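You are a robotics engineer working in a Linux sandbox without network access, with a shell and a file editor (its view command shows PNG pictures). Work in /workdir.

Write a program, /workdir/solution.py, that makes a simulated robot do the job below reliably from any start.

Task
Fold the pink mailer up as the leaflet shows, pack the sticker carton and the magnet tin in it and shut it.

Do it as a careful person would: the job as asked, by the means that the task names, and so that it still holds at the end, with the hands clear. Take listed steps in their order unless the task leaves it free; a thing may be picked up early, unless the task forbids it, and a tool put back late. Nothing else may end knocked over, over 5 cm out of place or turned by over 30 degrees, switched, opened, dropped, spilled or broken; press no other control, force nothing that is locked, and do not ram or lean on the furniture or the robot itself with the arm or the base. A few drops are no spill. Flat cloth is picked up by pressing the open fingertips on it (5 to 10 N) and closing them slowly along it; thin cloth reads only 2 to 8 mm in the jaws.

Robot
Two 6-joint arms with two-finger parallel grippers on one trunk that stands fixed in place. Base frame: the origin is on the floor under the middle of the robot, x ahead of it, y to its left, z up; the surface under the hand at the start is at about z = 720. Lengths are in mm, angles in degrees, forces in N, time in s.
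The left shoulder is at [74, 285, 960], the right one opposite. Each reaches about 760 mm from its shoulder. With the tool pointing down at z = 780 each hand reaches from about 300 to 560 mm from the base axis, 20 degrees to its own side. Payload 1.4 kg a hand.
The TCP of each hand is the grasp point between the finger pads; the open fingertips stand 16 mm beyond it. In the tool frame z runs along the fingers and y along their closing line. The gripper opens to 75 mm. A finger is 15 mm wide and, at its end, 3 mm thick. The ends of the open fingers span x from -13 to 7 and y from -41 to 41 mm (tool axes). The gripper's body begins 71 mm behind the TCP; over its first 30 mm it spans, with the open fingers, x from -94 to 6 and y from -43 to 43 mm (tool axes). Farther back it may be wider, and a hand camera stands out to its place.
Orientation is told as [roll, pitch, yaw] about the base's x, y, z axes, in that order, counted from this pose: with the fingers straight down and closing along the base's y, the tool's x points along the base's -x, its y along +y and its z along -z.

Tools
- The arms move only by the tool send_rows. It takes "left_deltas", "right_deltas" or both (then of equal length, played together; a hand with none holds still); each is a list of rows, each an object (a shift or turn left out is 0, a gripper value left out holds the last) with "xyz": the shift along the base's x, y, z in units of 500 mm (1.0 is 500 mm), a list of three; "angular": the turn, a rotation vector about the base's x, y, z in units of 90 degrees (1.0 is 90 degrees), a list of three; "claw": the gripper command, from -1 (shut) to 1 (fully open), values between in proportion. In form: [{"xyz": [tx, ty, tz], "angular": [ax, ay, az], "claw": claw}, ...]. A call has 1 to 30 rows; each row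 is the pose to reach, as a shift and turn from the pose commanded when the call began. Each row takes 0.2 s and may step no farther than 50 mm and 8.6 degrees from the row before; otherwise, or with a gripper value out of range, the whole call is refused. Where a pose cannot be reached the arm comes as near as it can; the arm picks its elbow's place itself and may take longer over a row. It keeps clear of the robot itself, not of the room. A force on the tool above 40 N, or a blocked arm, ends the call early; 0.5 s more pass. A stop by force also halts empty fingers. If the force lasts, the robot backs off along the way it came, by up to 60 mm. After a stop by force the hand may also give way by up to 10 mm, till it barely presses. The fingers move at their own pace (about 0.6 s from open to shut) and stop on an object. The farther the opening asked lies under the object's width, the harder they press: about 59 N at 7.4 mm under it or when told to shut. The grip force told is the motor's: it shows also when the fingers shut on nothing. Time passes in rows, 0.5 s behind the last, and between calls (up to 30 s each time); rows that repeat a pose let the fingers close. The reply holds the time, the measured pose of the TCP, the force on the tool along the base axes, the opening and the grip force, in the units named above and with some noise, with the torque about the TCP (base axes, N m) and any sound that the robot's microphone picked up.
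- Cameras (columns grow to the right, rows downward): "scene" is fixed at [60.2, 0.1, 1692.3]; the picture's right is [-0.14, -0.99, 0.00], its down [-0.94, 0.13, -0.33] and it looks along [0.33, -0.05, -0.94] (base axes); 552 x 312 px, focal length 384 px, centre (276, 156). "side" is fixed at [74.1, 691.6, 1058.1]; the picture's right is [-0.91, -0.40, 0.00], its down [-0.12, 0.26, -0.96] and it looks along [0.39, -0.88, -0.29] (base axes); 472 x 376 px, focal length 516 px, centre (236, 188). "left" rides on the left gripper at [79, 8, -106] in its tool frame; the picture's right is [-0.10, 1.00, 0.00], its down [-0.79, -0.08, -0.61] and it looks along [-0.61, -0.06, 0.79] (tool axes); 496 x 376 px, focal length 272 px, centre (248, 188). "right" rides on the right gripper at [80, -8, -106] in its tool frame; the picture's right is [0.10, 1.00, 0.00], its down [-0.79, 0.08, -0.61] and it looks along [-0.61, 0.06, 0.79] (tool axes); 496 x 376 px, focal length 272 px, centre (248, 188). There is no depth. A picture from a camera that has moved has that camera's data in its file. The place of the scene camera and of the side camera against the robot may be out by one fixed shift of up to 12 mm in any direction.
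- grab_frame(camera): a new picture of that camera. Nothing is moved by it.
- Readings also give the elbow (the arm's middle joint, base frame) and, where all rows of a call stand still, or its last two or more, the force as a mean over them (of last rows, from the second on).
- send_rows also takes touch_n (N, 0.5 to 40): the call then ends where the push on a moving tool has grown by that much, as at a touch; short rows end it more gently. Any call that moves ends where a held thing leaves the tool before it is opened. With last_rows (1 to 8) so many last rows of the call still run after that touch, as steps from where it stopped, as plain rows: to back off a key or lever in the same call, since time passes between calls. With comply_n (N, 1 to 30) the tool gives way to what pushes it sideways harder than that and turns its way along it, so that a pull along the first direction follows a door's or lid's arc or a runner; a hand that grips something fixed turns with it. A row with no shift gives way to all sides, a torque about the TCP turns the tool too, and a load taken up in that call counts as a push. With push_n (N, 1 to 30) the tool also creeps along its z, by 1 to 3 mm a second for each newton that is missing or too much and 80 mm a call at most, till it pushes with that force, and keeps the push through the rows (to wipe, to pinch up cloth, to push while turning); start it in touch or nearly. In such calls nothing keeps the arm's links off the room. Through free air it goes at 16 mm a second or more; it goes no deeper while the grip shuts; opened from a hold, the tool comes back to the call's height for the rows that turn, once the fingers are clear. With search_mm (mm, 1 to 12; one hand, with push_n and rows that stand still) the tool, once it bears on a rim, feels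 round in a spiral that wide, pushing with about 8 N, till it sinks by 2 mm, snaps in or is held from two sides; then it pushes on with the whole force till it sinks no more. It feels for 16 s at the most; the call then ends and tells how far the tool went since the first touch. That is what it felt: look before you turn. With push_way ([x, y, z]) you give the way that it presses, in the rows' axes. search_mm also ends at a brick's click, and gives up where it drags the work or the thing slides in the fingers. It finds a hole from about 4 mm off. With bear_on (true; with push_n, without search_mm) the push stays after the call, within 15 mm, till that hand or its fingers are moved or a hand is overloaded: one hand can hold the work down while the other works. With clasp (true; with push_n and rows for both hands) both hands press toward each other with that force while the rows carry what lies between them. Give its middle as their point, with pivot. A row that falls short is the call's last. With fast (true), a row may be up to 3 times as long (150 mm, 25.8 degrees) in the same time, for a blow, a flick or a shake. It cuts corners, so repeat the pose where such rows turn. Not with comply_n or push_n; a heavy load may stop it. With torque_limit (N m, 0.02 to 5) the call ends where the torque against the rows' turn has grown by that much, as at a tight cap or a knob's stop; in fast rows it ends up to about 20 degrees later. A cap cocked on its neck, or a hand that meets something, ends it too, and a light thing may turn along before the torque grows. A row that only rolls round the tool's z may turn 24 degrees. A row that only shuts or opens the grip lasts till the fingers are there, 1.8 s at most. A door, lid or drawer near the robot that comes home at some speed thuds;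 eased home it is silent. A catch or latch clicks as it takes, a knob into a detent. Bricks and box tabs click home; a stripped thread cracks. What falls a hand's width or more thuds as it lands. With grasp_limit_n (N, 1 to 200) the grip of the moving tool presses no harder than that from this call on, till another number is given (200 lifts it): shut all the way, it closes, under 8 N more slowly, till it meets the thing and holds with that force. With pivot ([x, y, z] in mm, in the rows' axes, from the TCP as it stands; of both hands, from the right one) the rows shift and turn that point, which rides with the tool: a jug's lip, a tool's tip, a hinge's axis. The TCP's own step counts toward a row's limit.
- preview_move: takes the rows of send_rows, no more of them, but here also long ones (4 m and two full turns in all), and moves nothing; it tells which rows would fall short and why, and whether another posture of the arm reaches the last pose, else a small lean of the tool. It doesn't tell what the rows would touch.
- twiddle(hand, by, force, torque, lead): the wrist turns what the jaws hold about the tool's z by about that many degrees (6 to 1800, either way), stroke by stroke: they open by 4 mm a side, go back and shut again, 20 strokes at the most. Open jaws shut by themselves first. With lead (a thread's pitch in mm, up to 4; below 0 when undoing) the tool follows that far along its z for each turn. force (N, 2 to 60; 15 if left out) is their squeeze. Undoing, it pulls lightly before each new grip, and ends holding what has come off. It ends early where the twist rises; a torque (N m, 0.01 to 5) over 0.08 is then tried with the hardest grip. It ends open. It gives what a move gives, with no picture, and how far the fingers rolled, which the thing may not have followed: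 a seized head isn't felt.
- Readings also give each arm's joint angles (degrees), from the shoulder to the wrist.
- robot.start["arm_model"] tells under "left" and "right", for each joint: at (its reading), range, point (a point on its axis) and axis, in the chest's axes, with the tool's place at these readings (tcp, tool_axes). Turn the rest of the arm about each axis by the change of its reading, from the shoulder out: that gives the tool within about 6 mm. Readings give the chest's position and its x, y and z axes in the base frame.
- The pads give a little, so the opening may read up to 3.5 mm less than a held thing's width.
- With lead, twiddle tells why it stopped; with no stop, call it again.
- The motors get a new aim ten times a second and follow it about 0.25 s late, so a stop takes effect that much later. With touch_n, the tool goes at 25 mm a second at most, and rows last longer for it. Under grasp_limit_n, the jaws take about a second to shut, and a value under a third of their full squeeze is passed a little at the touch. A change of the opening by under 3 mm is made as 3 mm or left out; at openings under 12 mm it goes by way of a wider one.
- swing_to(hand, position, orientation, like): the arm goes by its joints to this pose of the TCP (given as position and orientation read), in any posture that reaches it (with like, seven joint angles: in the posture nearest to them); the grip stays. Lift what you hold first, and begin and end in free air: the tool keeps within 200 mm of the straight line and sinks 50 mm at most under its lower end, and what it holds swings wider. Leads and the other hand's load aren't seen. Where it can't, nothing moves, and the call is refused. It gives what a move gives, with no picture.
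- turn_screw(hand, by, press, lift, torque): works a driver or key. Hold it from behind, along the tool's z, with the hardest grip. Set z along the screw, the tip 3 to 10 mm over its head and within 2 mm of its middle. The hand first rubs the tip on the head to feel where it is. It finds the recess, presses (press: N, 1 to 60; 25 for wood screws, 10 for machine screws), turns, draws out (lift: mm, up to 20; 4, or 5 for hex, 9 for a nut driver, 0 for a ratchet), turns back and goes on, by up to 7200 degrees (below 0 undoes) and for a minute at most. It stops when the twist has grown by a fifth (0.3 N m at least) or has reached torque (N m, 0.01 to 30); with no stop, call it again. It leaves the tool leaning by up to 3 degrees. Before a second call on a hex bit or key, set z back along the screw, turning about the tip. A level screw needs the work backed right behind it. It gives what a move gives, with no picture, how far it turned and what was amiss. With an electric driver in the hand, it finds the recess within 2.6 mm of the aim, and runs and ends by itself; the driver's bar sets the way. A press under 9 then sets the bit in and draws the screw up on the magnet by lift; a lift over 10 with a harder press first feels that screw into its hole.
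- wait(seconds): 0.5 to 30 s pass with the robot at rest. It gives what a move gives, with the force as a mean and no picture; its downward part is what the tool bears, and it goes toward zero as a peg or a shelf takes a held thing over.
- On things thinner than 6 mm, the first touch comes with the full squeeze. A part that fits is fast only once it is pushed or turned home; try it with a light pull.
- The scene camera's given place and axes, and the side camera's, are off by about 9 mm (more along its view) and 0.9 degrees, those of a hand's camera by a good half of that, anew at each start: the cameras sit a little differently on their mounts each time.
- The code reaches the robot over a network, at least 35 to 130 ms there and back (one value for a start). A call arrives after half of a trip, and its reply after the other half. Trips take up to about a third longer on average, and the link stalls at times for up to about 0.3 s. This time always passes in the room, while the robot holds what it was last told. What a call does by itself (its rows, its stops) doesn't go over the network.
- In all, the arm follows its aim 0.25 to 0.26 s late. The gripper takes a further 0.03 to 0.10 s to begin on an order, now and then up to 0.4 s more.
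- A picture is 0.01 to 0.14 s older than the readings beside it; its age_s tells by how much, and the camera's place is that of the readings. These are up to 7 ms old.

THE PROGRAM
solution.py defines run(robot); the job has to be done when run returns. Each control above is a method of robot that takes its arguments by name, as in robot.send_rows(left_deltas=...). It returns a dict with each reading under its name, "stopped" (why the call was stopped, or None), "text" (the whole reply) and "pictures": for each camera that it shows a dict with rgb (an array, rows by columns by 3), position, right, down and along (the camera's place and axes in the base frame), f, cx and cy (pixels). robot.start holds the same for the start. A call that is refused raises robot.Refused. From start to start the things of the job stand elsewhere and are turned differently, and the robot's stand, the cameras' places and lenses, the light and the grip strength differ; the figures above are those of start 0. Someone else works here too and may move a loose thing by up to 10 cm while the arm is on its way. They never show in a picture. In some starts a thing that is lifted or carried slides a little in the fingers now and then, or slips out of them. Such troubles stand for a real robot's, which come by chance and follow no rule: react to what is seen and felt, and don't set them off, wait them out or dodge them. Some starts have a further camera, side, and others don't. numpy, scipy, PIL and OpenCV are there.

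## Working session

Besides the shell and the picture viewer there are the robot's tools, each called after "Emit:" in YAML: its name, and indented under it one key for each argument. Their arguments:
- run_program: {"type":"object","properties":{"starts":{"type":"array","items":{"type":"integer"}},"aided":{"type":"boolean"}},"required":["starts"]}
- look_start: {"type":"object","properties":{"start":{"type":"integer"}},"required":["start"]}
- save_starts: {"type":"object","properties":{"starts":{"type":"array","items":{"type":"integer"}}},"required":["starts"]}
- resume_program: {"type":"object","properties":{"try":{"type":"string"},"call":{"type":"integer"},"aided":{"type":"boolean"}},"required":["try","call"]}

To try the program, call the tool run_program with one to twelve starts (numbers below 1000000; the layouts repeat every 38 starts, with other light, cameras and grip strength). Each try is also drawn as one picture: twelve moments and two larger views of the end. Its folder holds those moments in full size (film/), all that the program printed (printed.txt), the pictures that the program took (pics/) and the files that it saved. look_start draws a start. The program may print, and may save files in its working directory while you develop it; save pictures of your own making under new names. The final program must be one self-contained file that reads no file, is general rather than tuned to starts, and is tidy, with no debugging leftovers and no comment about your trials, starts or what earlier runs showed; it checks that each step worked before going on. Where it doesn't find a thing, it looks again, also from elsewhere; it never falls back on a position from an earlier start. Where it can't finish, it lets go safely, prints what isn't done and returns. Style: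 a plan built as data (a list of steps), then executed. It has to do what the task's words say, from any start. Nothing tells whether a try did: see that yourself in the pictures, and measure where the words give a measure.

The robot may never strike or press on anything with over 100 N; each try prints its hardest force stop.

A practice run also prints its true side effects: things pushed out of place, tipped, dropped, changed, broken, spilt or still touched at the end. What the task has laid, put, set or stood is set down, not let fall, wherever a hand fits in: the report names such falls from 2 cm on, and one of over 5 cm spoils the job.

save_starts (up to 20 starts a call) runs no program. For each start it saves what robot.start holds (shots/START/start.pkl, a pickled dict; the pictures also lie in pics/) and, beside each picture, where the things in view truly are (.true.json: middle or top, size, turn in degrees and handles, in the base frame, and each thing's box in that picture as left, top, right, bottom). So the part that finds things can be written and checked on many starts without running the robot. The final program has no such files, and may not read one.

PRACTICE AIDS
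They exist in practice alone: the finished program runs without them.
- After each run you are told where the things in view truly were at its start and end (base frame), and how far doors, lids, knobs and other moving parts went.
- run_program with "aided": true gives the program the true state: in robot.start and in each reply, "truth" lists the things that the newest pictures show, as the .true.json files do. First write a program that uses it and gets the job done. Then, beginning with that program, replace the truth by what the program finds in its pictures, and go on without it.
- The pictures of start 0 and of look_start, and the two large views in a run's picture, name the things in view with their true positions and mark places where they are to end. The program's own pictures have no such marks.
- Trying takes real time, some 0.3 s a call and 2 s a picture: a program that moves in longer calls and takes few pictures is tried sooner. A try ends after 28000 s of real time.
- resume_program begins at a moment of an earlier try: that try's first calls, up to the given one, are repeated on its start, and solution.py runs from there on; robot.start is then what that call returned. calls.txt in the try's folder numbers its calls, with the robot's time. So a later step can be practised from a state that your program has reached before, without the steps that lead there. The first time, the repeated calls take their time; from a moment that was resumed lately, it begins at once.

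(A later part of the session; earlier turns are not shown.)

```bash
cd /workdir; cat src/64_box* src/66_lid*
```

```text
# ---------------------------------------------------------------- folding the box

FACING = -90.0


def lay_crosswise(job):
    """Lays the mailer with its front toward one hand and its lid toward the other, and gives those hands."""
    end = -1 if job.mailer.place[0, 0] > 0 else 1
    bring(job, job.station(90 + 90 * end, 40 * end))
    return [Hand(job, name, end) for name in HANDS[::end]]


def hold(hand, tip, way, lean, against):
    """Holds the mailer down against a hand that works on a flap lying that way."""
    hand.set_down(Key(tip + CARD * UP, across(-way, lean), 0, against * way - 28 * UP))


def start_flap(job, hand, name, crease, way, length):
    """Sees to it that a flap stands off the table far enough for the fingertips to get under it."""
    for _ in range(4):
        if job.mailer.angles[name] > 8:
            return
        hand.rock(crease, way, length)
        job.assume({name: 12.0})
        job.track({name: range(0, 31, 6)})
    raise Trouble(f"the {name} flap stays flat")


def lay_over(hand, crease, way, lean):
    """Pushes a wall over till it lies nearly flat on the floor, so that it springs back to upright."""
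    hand.sweep(crease, way, 166, ramp((0, 50), (60, 45)), lean, most=24)
    hand.stroke([Key(crease + ray(way, angle, 45), across(way, lean(angle))) for angle in range(160, 50, -20)], 9)


def raise_front(job):
    worker, holder = lay_crosswise(job)
    crease, way = np.array([25, -FLOOR_Y, 0]), -BACK
    start_flap(job, worker, "front", crease, way, WALL)
    hold(holder, np.array([25, 28, 0]), way, 30, 3)
    worker.slip_under(crease, way, WALL, 50)
    lay_over(worker, crease, way, ramp((20, 50), (80, 38)))
    job.assume({"front": 90.0, "left front ear": -42.0, "right front ear": -42.0})
    worker.withdraw()
    holder.withdraw()


def raise_back(job):
    holder, worker = lay_crosswise(job)
    crease, way, attitude = np.array([25, FLOOR_Y, 0]), BACK, across(BACK, 45)
    if job.mailer.angles["back"] < 8:
        start_flap(job, worker, "tuck", np.array([25, TUCK_Y, 0]), way, TUCK_END - TUCK_Y)
    hold(holder, np.array([25, -16, 0]), way, 15, 6)
    worker.slip_under(crease, way, TUCK_END - FLOOR_Y - 3, 45)
    if job.mailer.angles["back"] < 40:
        worker.sweep(crease, way, 95, ramp((0, 200), (30, 190), (60, 165)), ramp((0, 45)))
        worker.stroke([Key(crease + ray(way, angle, radius), attitude) for angle, radius in ((60, 165), (25, 165), (10, 110))], 20)
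    worker.stroke([Key(crease + ray(way, 15, 50), attitude)], 15)
    lay_over(worker, crease, way, ramp((0, 45)))
    worker.stroke([Key(crease + out * way + 25 * UP, attitude) for out in (110, 200)], 20)
    job.assume({"back": 80.0, "lid": -30.0})
    holder.withdraw(90)


def fold_ear(job, hand, wall):
    """Pushes an ear round, low down so that its wall is not tilted, till it lies nearly against the wall."""
    name, away = f"{hand.name} {wall} ear", BACK if wall == "back" else -BACK
    hinge = EAR_X * OUT + FLOOR_Y * away + ray(away, job.mailer.angles[wall], 14)

    def key(angle, force=0.0, off=7.0, radius=38.0):
        attitudes = ((50, 0, 0), (50, 30, -25), (32, 40, 25)) if wall == "back" else ((45, 15, 20), (45, 10, -20), (45, 10, -20))
        attitude = [np.interp(angle, (0, 90, 160), column) for column in zip(*attitudes)]
        push = ray(OUT, angle + 90, 1, -away)
        return Key(hinge + ray(OUT, angle, radius, -away) - off * push, attitude, 0, force * push)

    splay = (EAR_END - EAR_X) * np.sin(np.radians(max(0, -job.mailer.angles[name])))
    outside = key(0, off=splay + 25, radius=27)
    hand.reach(outside if wall == "back" else outside._replace(attitude=(38, 10, 80)))
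    hand.stroke([key(0, 0.5, 15, 30)] + [key(angle, 0.5 + angle / 100) for angle in range(16, 161, 16)])
    hand.stroke([key(angle) for angle in (140, 120, 100, 80, 60)] + [key(55, off=35)], 15)
    job.assume({name: 85.0})


def ears_out(job, side):
    return [wall for wall in ("back", "front") if job.mailer.angles[f"{side} {wall} ear"] < 74]


def fold_ears(job, side):
    bring(job, job.station(FACING))
    worker, holder = Hand(job, side), Hand(job, other(side))
    holder.set_down(Key(np.array([42, -12, CARD]), (0, 18, 0), 30, -25 * UP))
    for wall in ears_out(job, side):
        fold_ear(job, worker, wall)
    worker.withdraw()
    holder.withdraw()


def hold_ear(job, holder):
    """Takes a back ear, stands the back wall upright with it and presses the mailer down."""
    angle, crease = job.mailer.angles[f"{holder.name} back ear"], FLOOR_Y * BACK + CARD / 2 * UP

    def key(wall, width, force=NO_FORCE, lean=0.0):
        tip = turn(OUT, wall - 90) @ (EAR_X * OUT + ray(OUT, angle, 34, -BACK) + CARD / 2 * UP)
        return Key(crease + tip, (lean, wall - 70, 90 - angle), width, force)

    wall = min(job.mailer.angles["back"], 86)
    holder.reach(key(wall, 26), 70)
    holder.stroke([key(wall, 0.5)], hold=3)
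    holder.stroke([key(90, 0.5, -3 * UP), key(90, 0.5, -22 * UP, -3)], 6, swing=4)
    job.assume({"back": 90.0})


def cup(outer, roll, radius, slack=0.0, width=None, lean=None, force=NO_FORCE):
    """The key with one fingertip on the side's inner wall and the other behind its outer wall, or at a width and lean."""
    inner = FLOOR_X * OUT + ray(OUT, outer, WALL) + ray(OUT, outer + np.clip(roll - 20, 0, 90), INNER_X - TOP_X)
    inner += ray(OUT, outer + roll, radius) + ray(OUT, outer + roll - 90, CARD / 2) + CARD / 2 * UP
    if width is None:
        span = (FLOOR_X + CARD / 2) * OUT + ray(OUT, outer, min(27, inner[2] - 2)) - inner
        width, lean = np.linalg.norm(span) + slack, np.degrees(np.arctan2(-span[2], span[0]))
    return Key(inner + ray(OUT, -lean, width / 2), (lean, 12, 0), width, force)


def peel(hand, crease, way, length):
    """Creases a flat flap by the friction of the shut fingertips on its edge, so that it stays raised a little."""
    attitude = across(way, 4)
    hand.set_down(Key(crease + (length + 11) * way, attitude, 0, -5 * UP))
    edge = crease + (length + 2.5) * way
    hand.stroke([Key(edge, attitude, 0, force) for force in (-3 * way - 5 * UP, -8 * way - 5 * UP, -8 * way)], 7)
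    for angles in ((5, 10, 18), (28, 38), (48, 58)):
        hand.stroke([Key(crease + ray(way, angle, length + 2.5), attitude, 0, ray(way, angle, -9) + ray(way, angle + 90, 1.5))
                     for angle in angles], 7)
    hand.stroke([Key(crease + ray(way, angle, length + out), attitude) for angle, out in ((56, 6), (40, 22))], 12)


def roll_of(job, side):
    return job.mailer.angles[f"{side} top"] + job.mailer.angles[f"{side} inner"]


def side_ranges(side):
    return {f"{side} outer": range(0, 91, 15), f"{side} top, {side} inner": (0, 10, 20, 30, 45, 60, 90)}


def is_wrapped(job, side):
    return job.mailer.angles[f"{side} outer"] > 78 and roll_of(job, side) > 150


def start_side(job, hand):
    """Raises a side's outer wall with its inner wall between the open fingers."""
    def behind(outer, clear=0.0, force=0.0):
        tip = FLOOR_X * OUT + ray(OUT, outer, np.interp(outer, (45, 87), (40, 27))) + ray(OUT, outer - 90, CARD / 2 + clear)
        return Key(tip + CARD / 2 * UP - ray(OUT, -55, FULL_WIDTH / 2), (55, 12, 0), FULL_WIDTH, ray(OUT, outer + 90, force))

    crease, outer = (TOP_X + INNER_X) / 2 * OUT, job.mailer.angles[f"{hand.name} outer"]
    if roll_of(job, hand.name) > 65:
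        hand.reach(behind(outer, 5), 60)
        return hand.follow([behind(angle, 0, 0.5) for angle in np.linspace(outer, 87, 5)[1:]])
    for _ in range(4):
        if 2 * job.mailer.angles[f"{hand.name} outer"] + roll_of(job, hand.name) < 6:
            peel(hand, crease, OUT, 61)
            job.assume({f"{hand.name} top": 7.0, f"{hand.name} inner": 7.0})
            hand.look({f"{hand.name} top, {hand.name} inner": (0, 4, 8, 16)})
    hand.slip_under(crease, OUT, 61, 50)
    hand.stroke([cup(8, 30, 34, 0, 0, 50, -OUT), cup(25, 30, 32, 0, 0, 50, -2 * OUT)])
    hand.follow([cup(50, 35, 29, 0, 0, 52), cup(68, 40, 26, 0, 30, 55), cup(80, 45, 26, 0, 55, 55), cup(86, 60, 29, 0, 68, 55),
                 cup(87, 75, 33, 6)])


def astride(width, height, down=0.0, opening=None):
    """The key with the upright fingers on both faces of a side wall."""
    return Key(np.array([FLOOR_X + CARD / 2 - width / 2, 0, height]), (0, 12, 0), width if opening is None else opening, -down * UP)


def roll_inner_wall(hand):
    """Rolls the inner wall down over the ears."""
    hand.follow([cup(*values) for values in ((87, 90, 37, 4), (87, 105, 41), (88, 120, 44), (89, 135, 47), (90, 150, 48))])
    hand.stroke([astride(32, 15, 3)])
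    hand.stroke([astride(14, 15, 0, 32)])


def seat_tabs(job, hand):
    """Squeezes the inner wall against the outer one and slides it down in a light grip till its tabs click."""
    clicks = job.rig.clicks
    hand.grip(4)
    for squeeze in (13, 18, 10):
        hand.stroke([astride(10, 16, 0, 14)], hold=2)
        hand.grip(0, grasp_limit_n=squeeze)
        for down in (10, 16, 22):
            if job.rig.clicks > clicks:
                return
            if hand.tip[2] > 7:
                hand.stroke([astride(9.5, 12, down, 0)])
        if job.rig.clicks > clicks:
            return


def fold_side(job, side):
    """Raises a side's outer wall, rolls its inner wall over the ears and presses the tabs into their slots."""
    bring(job, job.station(FACING), (15, 8))
    worker, holder = Hand(job, side), Hand(job, other(side))
    clicks = job.rig.clicks
    if holder.name in job.locked:
        holder.set_down(Key(np.array([30, -12, CARD]), (12, 18, 0), 0, -2 * OUT - 27 * UP))
    else:
        hold_ear(job, holder)
    worker.look()
    if is_wrapped(job, side):
        worker.reach(astride(14, 15, 0, 32), 70)
    else:
        start_side(job, worker)
        roll_inner_wall(worker)
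    job.assume({f"{side} {part}": 90.0 for part in SIDE_PARTS})
    holder.ease(8)
    seat_tabs(job, worker)
    worker.withdraw(68, 20)
    job.go(side, PARKED[side])
    holder.withdraw(80, None if holder.name in job.locked else 24)
    job.track(side_ranges(side))
    for along in (0, -30, 30):
        if is_wrapped(job, side) and side not in job.locked:
            job.assume({f"{side} {part}": 90.0 for part in SIDE_PARTS})
            worker.set_down(Key(np.array([88.5, along, 63]), (0, 12, 0), 0, -20 * UP))
            worker.withdraw(30)
            if job.rig.clicks >= clicks + 2:
                job.locked.add(side)

# ---------------------------------------------------------------- the lid

LID_RANGES = {"back": range(60, 101, 10), "lid": range(-60, 31, 10)}


def lid_axes(job, angle=None):
    """The middle of the lid's hinge, the way from there along the lid, and the way its inside faces."""
    back, lid = job.mailer.angles["back"], job.mailer.angles["lid"] if angle is None else angle
    return FLOOR_Y * BACK + CARD / 2 * UP + ray(BACK, back, WALL), ray(BACK, back + lid), ray(BACK, back + lid + 90)


@contextlib.contextmanager
def turned_toward(job, side, turned=14, aside=0, x=WORK_X):
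    """One hand holds the mailer by its front wall, turned a little toward the other hand, which is given."""
    worker, holder = Hand(job, side), Hand(job, other(side))
    job.go(side, PARKED[side])
    hold_front(job, holder, job.station(FACING - turned * END[side], aside * END[side], x))
    worker.look(LID_RANGES)
    yield worker
    job.go(side, PARKED[side])
    holder.withdraw(60, 30)


def fold_tuck(job):
    """Takes the tuck flap from the side and turns it over, letting the lid give way backward."""
    def key(lid, tuck, width=0.5):
        hinge, along, inward = lid_axes(job, lid)
        radial = ray(along, tuck, 1, inward)
        return Key(hinge + (TUCK_Y - LID_Y) * along + 27 * radial + 52 * OUT,
                   (-ray(radial, 60, 1, OUT), ray(radial, 150, 1, OUT)), width)

    with turned_toward(job, "right", 11, 35, 430) as hand:
        lid, tuck = job.mailer.angles["lid"], job.mailer.angles["tuck"]
        hand.reach(key(lid, tuck, 40), 50)
        hand.grip(0.5)
        for angles in np.linspace((lid, tuck), (-55, 130), 7)[1:]:
            hand.stroke([key(*angles)], 12, swing=6)
        hand.stroke([key(*angles) for angles in np.linspace((-55, 130), (-15, 70), 5)[1:]], 12, swing=6)
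        job.assume({"lid": -25.0, "tuck": 65.0})
        hand.withdraw(60, 30)


def bend_wing(job, hand):
    """Takes a wing by its edge and turns it in."""
    def key(angle, width=0.5):
        radial = ray(OUT, angle, 1, inward)
        slant = np.interp(angle, (0, 90), (20, 10))
        return Key(hinge + 60 * along + WING_X * OUT + 25 * radial,
                   (-ray(radial, slant, 1, along), -ray(radial, slant + 90, 1, along)), width)

    hinge, along, inward = lid_axes(job)
    name = f"{hand.name} wing"
    hand.reach(key(job.mailer.angles[name], 36), 50)
    hand.grip(0.5)
    for angles in np.linspace(job.mailer.angles[name], 118, 9)[1:].reshape(-1, 2):
        hand.stroke([key(angle) for angle in angles], 12, swing=7)
    hand.stroke([key(angle) for angle in np.linspace(118, 62, 5)[1:]], 12, swing=7)
    job.assume({name: 58.0})
    hand.withdraw(60, 30)


def flatten_wing(job, hand):
    """Pushes a half folded wing over with one finger while the other passes behind the lid, and squeezes it flat."""
    def key(out, depth, width, push=0.0, lift=0.0):
        return Key(hinge + 42 * along + out * OUT + (depth - width / 2) * inward,
                   (-ray(OUT, 13, 1, along), -ray(OUT, 103, 1, along)), width, lift * inward - push * OUT)

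    hinge, along, inward = lid_axes(job)
    name = f"{hand.name} wing"
    hand.reach(key(WING_X + 12 + 32 / np.tan(np.radians(job.mailer.angles[name])), 30, 52), 50)
    for values in ((95, 31, 52, 4, 1), (82, 31, 52, 6, 0.5), (68, 28, 46, 6), (56, 24, 36, 6), (46, 20, 28, 6)):
        hand.stroke([key(*values)])
    hand.grip(10)
    job.assume({name: 90.0})
    hand.stroke([key(50, 62, FULL_WIDTH)], hold=2)
    hand.stroke([key(120, 62, FULL_WIDTH)], 15)


def fold_wing(job, side):
    name = f"{side} wing"
    with turned_toward(job, side) as hand:
        if job.mailer.angles[name] < 45:
            bend_wing(job, hand)
            hand.look(LID_RANGES, {name: range(0, 101, 10)})
        if job.mailer.angles[name] >= 45:
            flatten_wing(job, hand)


def gape_of(job):
    return 180 - job.mailer.angles["back"] - job.mailer.angles["lid"]


def shut_lid(job):
    """Swings the lid over with one finger, bends the tuck flap in with the other and presses the lid home."""
    def key(gape, reach, slope, width=FULL_WIDTH, down=0.0, back=0.0, lift=0.0):
        hinge, along, inward = lid_axes(job, 180 - gape - job.mailer.angles["back"])
        pointing = ray(along, slope + 90, 1, inward)
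        return Key(hinge + reach * along - (CARD / 2 + lift) * inward + ray(along, slope, width / 2, inward) - 2.5 * pointing,
                   (ray(pointing, 25, 1, -OUT), OUT), width, down * inward - back * along)

    def swung(gape, **more):
        return key(gape, 97, gape - np.interp(gape, (40, 80), (14, 0)), **more)

    bring(job, job.station(FACING - 26, -10), (15, 4))
    hand, holder = Hand(job, "right"), Hand(job, "left")
    holder.set_down(Key(np.array([88.7, 3, 64]), (44, 10, 0), 0, -23 * UP))
    hand.look()
    gape = gape_of(job)
    hand.reach(swung(gape, lift=np.interp(gape, (70, 115), (12, 22))), 70)
    for gapes in np.linspace(gape, 36, 8).reshape(-1, 2):
        hand.stroke([swung(gape, down=1.5) for gape in gapes])
    hand.stroke([key(36, 97, 40, 50, 1.5)], swing=6)
    hand.stroke([key(36, 94, 60, 36, 1.5, 1)], swing=6)
    for gape, reach in ((36, 85), (35, 77), (27, 77), (19, 77)):
        hand.follow([key(gape, reach, 60, 36)], 4)
        job.rig.settle({hand.name: hand.pose(key(gape, reach, 60, 36))}, 2, 2)
    hand.stroke([key(18, 78, 42, 46, 2.5, 1), key(17, 80, 17, 62, 2.5)], swing=6)
    holder.withdraw()
    for gape, down in ((12, 3), (6, 3), (0, 4), (0, 12), (0, 22)):
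        hand.stroke([key(gape, 82, gape, 62, down)])
    job.assume({"lid": 90.0, "tuck": 90.0})
    hand.withdraw(90)
```

```bash
cd /workdir; cat src/70_packing* src/80_plan*; cat dev/harness.py; cat dev/dry.py; cat dev/build.sh
```

```text
# ---------------------------------------------------------------- the carton and the tin

THING_SIDE = {"carton": "left", "tin": "right"}
SEATS = {"carton": (frame(turn(UP, 90), (-21, 4, CARD)), 20), "tin": (frame(turn(UP, 180), (38, 2, CARD)), 8)}
GENTLE_GRIP, GOOD_MATCH, ASIDE_Y = 8, 0.33, 385.0


def find_thing(job, name):
    """Looks for a thing all over the table, and from elsewhere if it is hidden."""
    for spot in (None, (260, 500, 960), (400, 330, 1020), (380, 130, 1020)):
        for hand in (THING_SIDE[name], other(THING_SIDE[name])):
            if spot is not None:
                job.go(hand, tool_at(np.multiply(spot, (1, job.arms[hand].side, 1)), (0.2, 0, -1), -OUT), FULL_WIDTH)
            for camera in ("scene", hand):
                place, match = spot_thing(job.rig.look(camera), name, np.array([450.0, 0.0]), 600)
                if match > GOOD_MATCH:
                    job.things[name] = place
                    return place
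            job.go(hand, PARKED[hand])
    raise Trouble(f"the {name} is not to be seen")


def best_grasp(job, name, place, pitches):
    """The hand, the turn of a thing's frame and the tool's pose in that frame with which the thing is best taken."""
    def merit(option):
        hand, place, grasp = option
        arm, pose = job.arms[hand], place @ grasp
        margin = min(arm.margin(shifted(pose, rise * UP)) for rise in (0, 85))
        if margin < 0:
            return margin - 500
        balls = arm.balls(pose, THING_WIDTH[name] + 14)
        return min(margin, 25) + 4 * min(gap(balls, obstacles), beam_gap(balls), 8) + 10 * (hand == THING_SIDE[name]) + 3 * place[0, 0]

    job.things.pop(name, None)
    obstacles = job.obstacles()
    job.things[name] = place
    places = [place @ frame(turn(UP, yaw)) for yaw in range(0, 360, 180 if name == "carton" else 20)]
    grasps = [tool_at(4.5 * UP, ray(-UP, pitch, 1, OUT), -OUT) for pitch in pitches]
    return max(itertools.product(HANDS, places, grasps), key=merit)


def level_at(job, place):
    return TABLE_Z + CARD * (panel_at(apply(inverse(job.mailer.place), place[:3, 3])[:2]) == 1)


def pick_up(job, name, pitches):
    """Finds a thing, looks at it closely and takes it gently. Tells the hand and its pose in the thing's frame."""
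    hand, place, grasp = best_grasp(job, name, find_thing(job, name), pitches)
    for _ in range(3):
        job.go(other(hand), PARKED[other(hand)])
        job.go(hand, shifted(place @ grasp, 80 * UP), FULL_WIDTH)
        seen, match = spot_thing(job.rig.look(hand), name, place[:3, 3], 120, level_at(job, place))
        if match < GOOD_MATCH:
            raise Trouble(f"the {name} is no longer there")
        shift = np.linalg.norm(seen[:2, 3] - place[:2, 3])
        hand, place, grasp = best_grasp(job, name, seen, pitches)
        if shift < 12:
            break
    arm, pose = job.arms[hand], place @ grasp
    job.go(hand, shifted(pose, 80 * UP), FULL_WIDTH if place[2, 3] == TABLE_Z else THING_WIDTH[name] + 12)
    job.rig.move({hand: [shifted(pose, 24 * UP)]}, step=20)
    job.rig.settle({hand: shifted(pose, 24 * UP)}, 1.5)
    if job.rig.move({hand: [shifted(arm.aim, -26 * UP)]}, step=7) or arm.tip[2] > place[2, 3] + THING_HEIGHT - 4:
        raise Trouble(f"the fingers do not get round the {name}")
    job.rig.settle({hand: pose}, 1.5, 2)
    job.rig.move({hand: [(arm.aim, 0)]}, hold=4, grasp_limit_n=GENTLE_GRIP)
    del job.things[name]
    job.carried = (hand, pose)
    return hand, grasp


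def carry(job, name, goal, height, pitches):
    """Takes a thing from wherever it lies, carries it at a height and sets it down at a place. Tells the hand."""
    def move(*poses, **options):
        if abs(arm.width - THING_WIDTH[name]) > 7 or job.rig.move({hand: list(poses)}, carrying=True, **options):
            raise Trouble(f"the {name} is not firmly in the fingers")

    hand, grasp = pick_up(job, name, pitches)
    arm, above = job.arms[hand], shifted(goal @ grasp, height * UP)
    move(shifted(arm.aim, height * UP), step=15)
    move(above, step=25, swing=6)
    job.rig.settle({hand: above}, 1.5)
    move(shifted(arm.aim, (10 - height) * UP), shifted(arm.aim, (-3 - height) * UP), step=8)
    move((arm.aim, THING_WIDTH[name] + 10), hold=2, grasp_limit_n=FULL_GRIP)
    job.carried = None
    job.rig.move({hand: [shifted(arm.aim, 90 * UP)]}, step=20)
    return hand


def put_aside(job, name):
    """Sets a thing down where neither the blank nor the hands will come, unless it is there already."""
    find_thing(job, name)
    if not is_aside(job, name):
        goal = on_table(job.station(0)[0, 3] + 25, ASIDE_Y * job.arms[THING_SIDE[name]].side, 0)
        hand = carry(job, name, goal, 14, (10, 22, -5))
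        job.go(hand, PARKED[hand])
        find_thing(job, name)


def is_aside(job, name):
    return name in job.things and abs(job.things[name][1, 3]) > ASIDE_Y - 25


def pack(job, name):
    """Sets a thing on its seat in the mailer, with the hand at a pitch that clears the lid's wings, and looks at it there."""
    job.track()
    bring(job, job.station(FACING), (40, 20))
    seat, pitch = SEATS[name]
    hand = carry(job, name, job.mailer.place @ seat, 82, (pitch,))
    job.track()
    goal = job.mailer.place @ seat
    job.go(hand, goal @ tool_at(np.array([45.0, 0, 170]), -UP, -OUT))
    seen, match = spot_thing(job.rig.look(hand), name, goal[:3, 3], 40, goal[2, 3])
    if match > GOOD_MATCH and np.linalg.norm(seen[:2, 3] - goal[:2, 3]) < 10:
        job.packed.add(name)
    job.go(hand, PARKED[hand])

# ---------------------------------------------------------------- the plan

def survey(job):
    """Finds the blank, learns the arms and the cameras from it, and finds the leaflet."""
    for hand in HANDS:
        job.go(hand, PARKED[hand], FULL_WIDTH)
    job.mailer = calibrate(job.rig, find_blank(job.rig.look("scene")))
    job.leaflet = find_leaflet(job.rig.look("scene"), job.mailer)


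def let_go(job):
    """Sets down what is carried, opens the hands and takes them clear."""
    if job.carried:
        hand, pose = job.carried
        if job.arms[hand].width > 30:
            job.rig.move({hand: [shifted(pose, (job.arms[hand].pose[2, 3] - pose[2, 3]) * UP), pose]}, step=12)
        job.carried = None
    for name, arm in job.arms.items():
        job.rig.move({name: [arm.pose]}, step=15)
        job.rig.move({name: [(arm.aim, min(FULL_WIDTH, arm.width + 16))]}, hold=2, grasp_limit_n=FULL_GRIP)
    for name, arm in job.arms.items():
        if arm.tip[2] < TABLE_Z + 190:
            with contextlib.suppress(Trouble):
                job.rig.move({name: [shifted(arm.aim, -70 * arm.aim[:3, 2])]}, step=15)
    for name in HANDS:
        with contextlib.suppress(Trouble):
            job.go(name, PARKED[name])


def folded(name, least):
    return lambda job: job.mailer.angles[name] >= least


def ear_ranges(side):
    return [{f"{side} {wall} ear": range(-60, 151, 15)} for wall in ("front", "back")]


# A step: its name, what does it, the ranges in which to look for the angles that it changes, and what shows that it is done.
Step = namedtuple("Step", "name act ranges done tries", defaults=(4,))

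PLAN = [
    Step("find the blank and the leaflet", survey, None, lambda job: job.leaflet is not None),
    *[Step(f"put the {name} out of the way", partial(put_aside, name=name), None, partial(is_aside, name=name))
      for name in THING_SIDE],
    Step("raise the front wall", raise_front,
         [{"front": range(0, 131, 10)}] + [{f"{side} front ear": range(-75, 1, 15)} for side in HANDS], folded("front", 80)),
    Step("raise the back wall", raise_back,
         [{"back": range(0, 111, 10), "lid": range(-60, 16, 15)}] + [{f"{side} back ear": range(-75, 1, 15)} for side in HANDS],
         folded("back", 70)),
    *[Step(f"fold the {side} ears in", partial(fold_ears, side=side), [LID_RANGES] + ear_ranges(side),
           lambda job, side=side: not ears_out(job, side)) for side in HANDS[::-1]],
    *[Step(f"fold and lock the {side} side", partial(fold_side, side=side), [LID_RANGES, side_ranges(side)],
           lambda job, side=side: side in job.locked) for side in HANDS[::-1]],
    Step("fold the left wing", partial(fold_wing, side="left"), [LID_RANGES, {"left wing": range(0, 121, 10)}],
         folded("left wing", 84)),
    Step("fold the tuck flap", fold_tuck, [LID_RANGES, {"tuck": range(0, 121, 10)}], folded("tuck", 52)),
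    Step("fold the right wing", partial(fold_wing, side="right"), [LID_RANGES, {"right wing": range(0, 121, 10)}],
         folded("right wing", 84)),
    *[Step(f"pack the {name}", partial(pack, name=name), None, lambda job, name=name: name in job.packed) for name in THING_SIDE],
    Step("shut the lid", shut_lid, [{"lid": range(-40, 96, 9), "tuck": (65, 90)}], lambda job: gape_of(job) < 6),
]


def carry_out(job, step):
    """Does a step and looks at what came of it, till it is done or its tries are used up."""
    for _ in range(step.tries):
        if step.done(job):
            break
        try:
            step.act(job)
        except (Trouble, job.rig.robot.Refused) as trouble:
            print(f"Trying to {step.name}: {trouble}")
            let_go(job)
        if step.ranges is not None:
            job.track(*step.ranges)
    return step.done(job)


def run(robot):
    job = Job(robot)
    for number, step in enumerate(PLAN):
        if not carry_out(job, step):
            print("Not done:", "; ".join(step.name for step in PLAN[number:]))
            break
    else:
        print("The mailer is folded, packed and shut.")
    let_go(job)

# ================================================================ DEV HARNESS
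import pickle, os, time, traceback, glob, sys, types
np.set_printoptions(suppress=True, linewidth=200, precision=1)
CHEAT=False; UNTIL=None; SAVE=True
_LOG=None
def log(*a):
    global _LOG
    if _LOG is None: _LOG=open('log.txt','w')
    print(*a,file=_LOG,flush=True)
TRUE={'front wall':'front','back wall':'back','lid':'lid','tuck flap':'tuck'}
for _s in ('left','right'): TRUE.update({f'{_s} {k}':f'{_s} {v}' for k,v in {'front ear':'front ear','back ear':'back ear','outer wall':'outer','wall top':'top','inner wall':'inner','lid wing':'wing'}.items()})
def short(n): return ''.join(w[0] for w in n.split()) if ' ' in n else n
class Spy:
    def __init__(s, robot, n=0):
        s._r=robot; s.start=robot.start; s.n=n; s.Refused=robot.Refused; s.T={}; s.last=robot.start; s.job=None; s.heard=[]; s.eat(robot.start)
    def eat(s,r):
        for t in r.get('truth') or []: s.T[t['name'].replace('pink mailer','').strip()]=t
    def angles(s): return {TRUE[n]:t['now'] for n,t in s.T.items() if n in TRUE and 'now' in t}
    def __getattr__(s,name):
        f=getattr(s._r,name)
        def call(**k):
            try: r=f(**k)
            except s.Refused as e: log('   REFUSED',name,e); raise
            s.n+=1; s.eat(r)
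            if 'time_s' in r: s.last=r
            if r.get('stopped'): log('   [%d] stopped: %s'%(s.n,r['stopped']))
            if 'time_s' in r:
                extra=[l for l in r['text'].split('\n') if l and not l.startswith(('time_s','left_','right_','chest','left joints','right joints','stopped','stops so far'))]
                if extra: log('   [%d]'%s.n,extra)
            return r
        return call
def _reg():
    m=types.ModuleType('<run_path>'); m.__dict__.update(globals()); sys.modules['<run_path>']=m
def _key(r): return (round(r['time_s'],2),tuple(r['left_position']),tuple(r['right_position']))
def checkpoint(job,number,tag=''):
    _reg(); spy=job.rig.robot
    if not SAVE: return
    spy.wait(seconds=0.5); job.rig.robot=None; job.rig.reply={k:v for k,v in spy.last.items() if k not in ('pictures','truth')}
    pickle.dump((_key(spy.last),spy.n,number,spy.T,job),open(f'ck_{spy.n:04d}.pkl','wb')); job.rig.robot=spy
    log(f'== checkpoint {spy.n} step {number} {tag} t={spy.last["time_s"]}')
def restore(robot):
    _reg()
    for p in sorted(glob.glob('/workdir/runs/*/ck_*.pkl'),reverse=True):
        if int(p.split('/')[3][:3])<65: break
        k,n,number,T,job=pickle.load(open(p,'rb'))
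        if k==_key(robot.start):
            spy=Spy(robot,n); spy.T=T; job.rig.robot=spy; spy.job=job; return job,number
    raise SystemExit('no checkpoint')
_SEEN={}
def changes(spy):
    now={short(k):v for k,v in spy.angles().items()}; out=[]; m=spy.T.get('')
    if m: now.update(x=m['centre'][0],y=m['centre'][1],yaw=m['yaw'],tilt=m['tilt'])
    for n,c in (('sticker carton','C'),('magnet tin','T')):
        if n in spy.T: now.update({c+a:v for a,v in zip('xyz',spy.T[n]['centre'])})
        if abs(v-_SEEN.get(k,0))>=1.5: out.append('%s=%.0f'%(k,v)); _SEEN[k]=v
    return ' '.join(out)
_send=Rig.send
def _send2(self,rows,options,*a):
    r=_send(self,rows,options,*a); job=self.robot.job
    names=[f.name for f in traceback.extract_stack() if f.name not in ('move','_send2','stroke','run','carry_out','_carry_out','<module>','travel','__enter__','__exit__')][-2:]
    I=inverse(job.mailer.place) if job.mailer else np.eye(4); f=lambda v:'('+','.join('%.0f'%x for x in v)+')'; g=lambda v:'(%.0f,%.0f,%.1f)'%tuple(v)
    A=self.arms; ch=changes(self.robot)
    if names[-1] not in ('go','settle') or ch:
        log('  %d'%self.robot.n,names[-1],*['%s%s w%s F%s'%(h[0],g(apply(I,A[h].tip)),'%.1f g%.0f'%(A[h].width,A[h].grip) if A[h].grip>2 and A[h].width>1 else '%.0f'%A[h].width,f(I[:3,:3]@A[h].push())) for h in rows],'|',ch)
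    return r
Rig.send=_send2
def state(job):
    m=job.mailer; spy=job.rig.robot; t=spy.angles(); T=spy.T.get('')
    if m is None: return ''
    s='(%.0f,%.0f,%.0f)'%(*m.place[:2,3],yaw_of(m.place))
    if T: s+=' err(%.0f,%.0f,%.0f)'%(*(m.place[:2,3]-T['centre'][:2]),wrap(yaw_of(m.place)-T['yaw']))
    return s+' '+' '.join(f'{short(n)}={a:.0f}'+(f'[{t[n]:.0f}]' if n in t and abs(t[n]-a)>4 else '') for n,a in m.angles.items() if abs(a)>3 or abs(t.get(n,0))>3)
_track=Job.track; _look=Rig.look; _PICS=[]
def _look2(self,name):
    p=_look(self,name); _PICS.append((name,p)); del _PICS[:-3]; return p
Rig.look=_look2
def _track2(self,*ranges,hands=HANDS,**k):
    prior=self.mailer; t0=time.process_time(); fit=_track(self,*ranges,hands=hands,**k); spy=self.rig.robot
    log(f'[{spy.n}] LOOK share {fit.share():.2f} n {fit.found.sum()} {time.process_time()-t0:.0f}s',state(self))
    if SAVE:
        _reg(); pics=[(n,cv2.imencode('.png',p.rgb.astype(np.uint8))[1],p.camera,p.focal,p.centre,p.level,p.slack,np.packbits(p.free>.5)) for n,p in _PICS[-1-len(hands):]]
        pickle.dump(dict(pics=pics,prior=prior,ranges=ranges,locked=set(self.locked),true=spy.angles(),place=spy.T.get(''),got=self.mailer),open(f'look_{spy.n:04d}.pkl','wb'))
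    if CHEAT:
        fixed={f"{side} {part}" for side in self.locked for part in SIDE_PARTS}
        bad={n:a for n,a in spy.angles().items() if abs(a-self.mailer.angles[n])>(7 if ' ' not in n else 14) and n not in fixed}
        if bad: log('   CHEAT',bad); NOTE.append('cheat '+' '.join(f'{short(n)}={self.mailer.angles[n]:.0f}[{a:.0f}]' for n,a in bad.items())); self.assume(bad)
    return fit
Job.track=_track2
NOTE=[]
_print=print
def print(*a,**k):
    if 'file' in k: return _print(*a,**k)
    log('PRINT',*a); NOTE.append(' '.join(map(str,a))[:110])
def _carry_out(job,number,step):
    tries=[0]
    def act(job):
        if tries[0]: checkpoint(job,number,'retry')
        tries[0]+=1; log(f'#### {step.name} try {tries[0]}'); step.act(job)
    checkpoint(job,number,step.name); n0=job.rig.robot.n; NOTE.clear()
    try: ok=carry_out(job,step._replace(act=act))
    except Exception: ok=False; log(traceback.format_exc()); NOTE.append(traceback.format_exc()[-300:])
    line=f'STEP {number} @{n0} {step.name}: {"ok" if ok else "FAILED"} x{tries[0]} {state(job)} {"; ".join(NOTE)}'; log(line)
    if tries[0]>1 or not ok or NOTE: _print(f'{number}@{n0} {step.name}: {"ok" if ok else "FAILED"} x{tries[0]}',"; ".join(NOTE)[:300])
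    return ok
def begin(robot):
    if robot.start['time_s']>0.3: return restore(robot)
    spy=Spy(robot); job=spy.job=Job(spy); return job,0
def run(robot):
    job,first=begin(robot); t0=time.time()
    for number,step in list(enumerate(PLAN))[first:UNTIL]:
        if not _carry_out(job,number,step): break
    else: checkpoint(job,number+1,'end')
    if UNTIL is None: let_go(job)
    _print('end',number,state(job),'real %.0fs'%(time.time()-t0))
"""kinematic dry run of the whole plan on given starts: crashes, reach, row limits, clearances"""
exec(open('/workdir/dev/off.py').read())
import json,traceback,collections
g=m.__dict__; R=Rotation
class Refused(Exception): pass
def where(): return '/'.join(f.name for f in traceback.extract_stack() if f.filename=='<string>' and f.name not in ('move','send','stroke','travel','<module>','carry_out','<lambda>'))
class Mock:
    Refused=Refused
    def __init__(s,n): s.start=pickle.load(open(f'/workdir/shots/{n}/start.pkl','rb')); s.t=0; s.n=0; s.warn={}
    def note(s,kind,v):
        k=(kind,where()); s.warn[k]=min(v,s.warn.get(k,99))
    def reply(s,text=''):
        r={'time_s':s.t,'stopped':None,'text':text}
        for h in HANDS:
            T=s.P[h]; r[h+'_position']=T[:3,3]; r[h+'_orientation']=R.from_matrix(T[:3,:3]@TOOL_DOWN.T).as_euler('xyz',degrees=True)
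            r[h+'_width']=s.W[h]; r[h+'_ft_force']=[0,0,0]; r[h+'_torque']=[0,0,0]; r[h+'_grip_force']=0; r[h+'_joint angles']=[0]*7
        return r
    def send_rows(s,**k):
        s.n+=1; job=s.job; w=where()
        for h in HANDS:
            T0=last=s.C[h]; a=job.arms[h]
            for i,row in enumerate(k.get(h+'_deltas',[])):
                T=frame(R.from_rotvec(np.array(row['angular'])*90,degrees=True).as_matrix()@T0[:3,:3],T0[:3,3]+500*np.array(row['xyz']))
                d,an=apart(last,T)
                if d>50 or an>8.6: raise Refused(f'step {d:.0f} {an:.1f}')
                last=T; s.W[h]=(row['claw']+1)*37.5
                if i%2==0 or i==len(k[h+'_deltas'])-1:
                    p=a.as_true(T); B=a.balls(p,s.W[h])
                    if beam_gap(B)<0: s.note('beam',beam_gap(B))
                    if a.margin(p)<0: s.note('joint',a.margin(p))
                    if job.leaflet is not None:
                        v=gap(B,balls_at(apply(job.leaflet,LEAFLET_GRID),17))
                        if v<10: s.note('leaflet',v)
                    if 'carry' not in w:
                        for n,pl in s.things.items():
                            v=gap(B,balls_at(apply(pl,THING_GRID),10))
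                            if v<5 and n not in job.packed: s.note(n,v)
                    if w.endswith('go') or w.endswith('carry/move'):
                        v=gap(B,balls_at(card_points(job.mailer),3)) if job.mailer else 99
                        if v<-1: s.note('card',v)
            s.P[h]=last; s.C[h]=last
            dz=TABLE_Z-apply(a.as_true(last),TIP)[2]
            if dz>0: s.P[h]=shifted(last,(0,0,dz))
            if h+'_deltas' in k and 'carry' in w:
                name=[f.f_locals['name'] for f,_ in traceback.walk_stack(None) if f.f_code.co_name=='carry'][0]
                if s.W[h]<1: s.W[h]=THING_WIDTH[name]; s.things[name]=frame(a.as_true(last)[:3,:3]@TOOL_DOWN,apply(a.as_true(last),TIP)*(1,1,0)+(0,0,720))
        v=gap(*[a.balls(a.as_true(s.P[h]),s.W[h]) for h,a in job.arms.items()])
        if v<3: s.note('hands',v)
        s.t+=.2*len(k.get('left_deltas') or k.get('right_deltas'))+.5
        return s.reply('heard: click, click' if 'seat_tabs' in w else '')
    def grab_frame(s,camera): s.n+=1; return {'pictures':{camera:s.start['pictures'][camera]}}
    def swing_to(s,**k): return s.reply()
    def wait(s,seconds): return s.reply()
def track(self,*a,hands=HANDS,**k):
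    for h in hands: self.watch(h)
Job.track=track; find_leaflet0=find_leaflet
for n in map(int,sys.argv[1:]):
    mock=Mock(n); job=mock.job=Job(mock); mock.P={h:a.command.copy() for h,a in job.arms.items()}; mock.C=dict(mock.P); mock.W={h:a.width for h,a in job.arms.items()}
    T={t['name']:t for t in json.load(open(f'/workdir/shots/{n}/pics/000_scene.true.json'))['things']}
    mock.things={k:on_table(*T[N]['centre'][:2],T[N]['yaw']) for k,N in (('carton','sticker carton'),('tin','magnet tin'))}
    g['spot_thing']=lambda p,name,mid,reach,level=720:(on_table(*mock.things[name][:2,3],yaw_of(mock.things[name])),1.0)
    M=Mailer(on_table(*T['pink mailer']['centre'][:2],T['pink mailer']['yaw']))
    def cal(rig,guess):
        for name,arm in rig.arms.items():
            V=viewpoints(arm,apply(guess.place,BLANK_MIDDLE))
            if len(V)<4: print('  few views',name,len(V))
            for pose in V+[PARKED[name]]: rig.travel(name,[pose],75)
        return M
    p0=Picture(mock.start['pictures']['scene']); [hide_balls(p0,a.balls()) for a in job.arms.values()]; LF=find_leaflet0(p0,M); g['find_leaflet']=lambda *a:LF
    g['calibrate']=cal; g['find_blank']=lambda p:M
    try:
        for step in PLAN:
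            if not carry_out(job,step): print('  FAILED',step.name); break
        let_go(job)
    except Exception: print(traceback.format_exc()[-700:])
    print(n,'t=%.0f calls %d'%(mock.t,mock.n),'x',job.station(0)[0,3].round(),job.station(-90)[0,3].round(),'; '.join(f'{k[0]} {k[1]} {v:.0f}' for k,v in mock.warn.items()))
#!/bin/bash
# build.sh : final build ; build.sh dev 'python lines' [file]: dev build
cd /workdir
if [ -n "$1" ]; then (cat src/*.py dev/harness.py; echo "$2"; [ -n "$3" ] && cat $3) > solution.py; else cat src/*.py > solution.py; fi
python3 -c "import ast;ast.parse(open('solution.py').read())"
```

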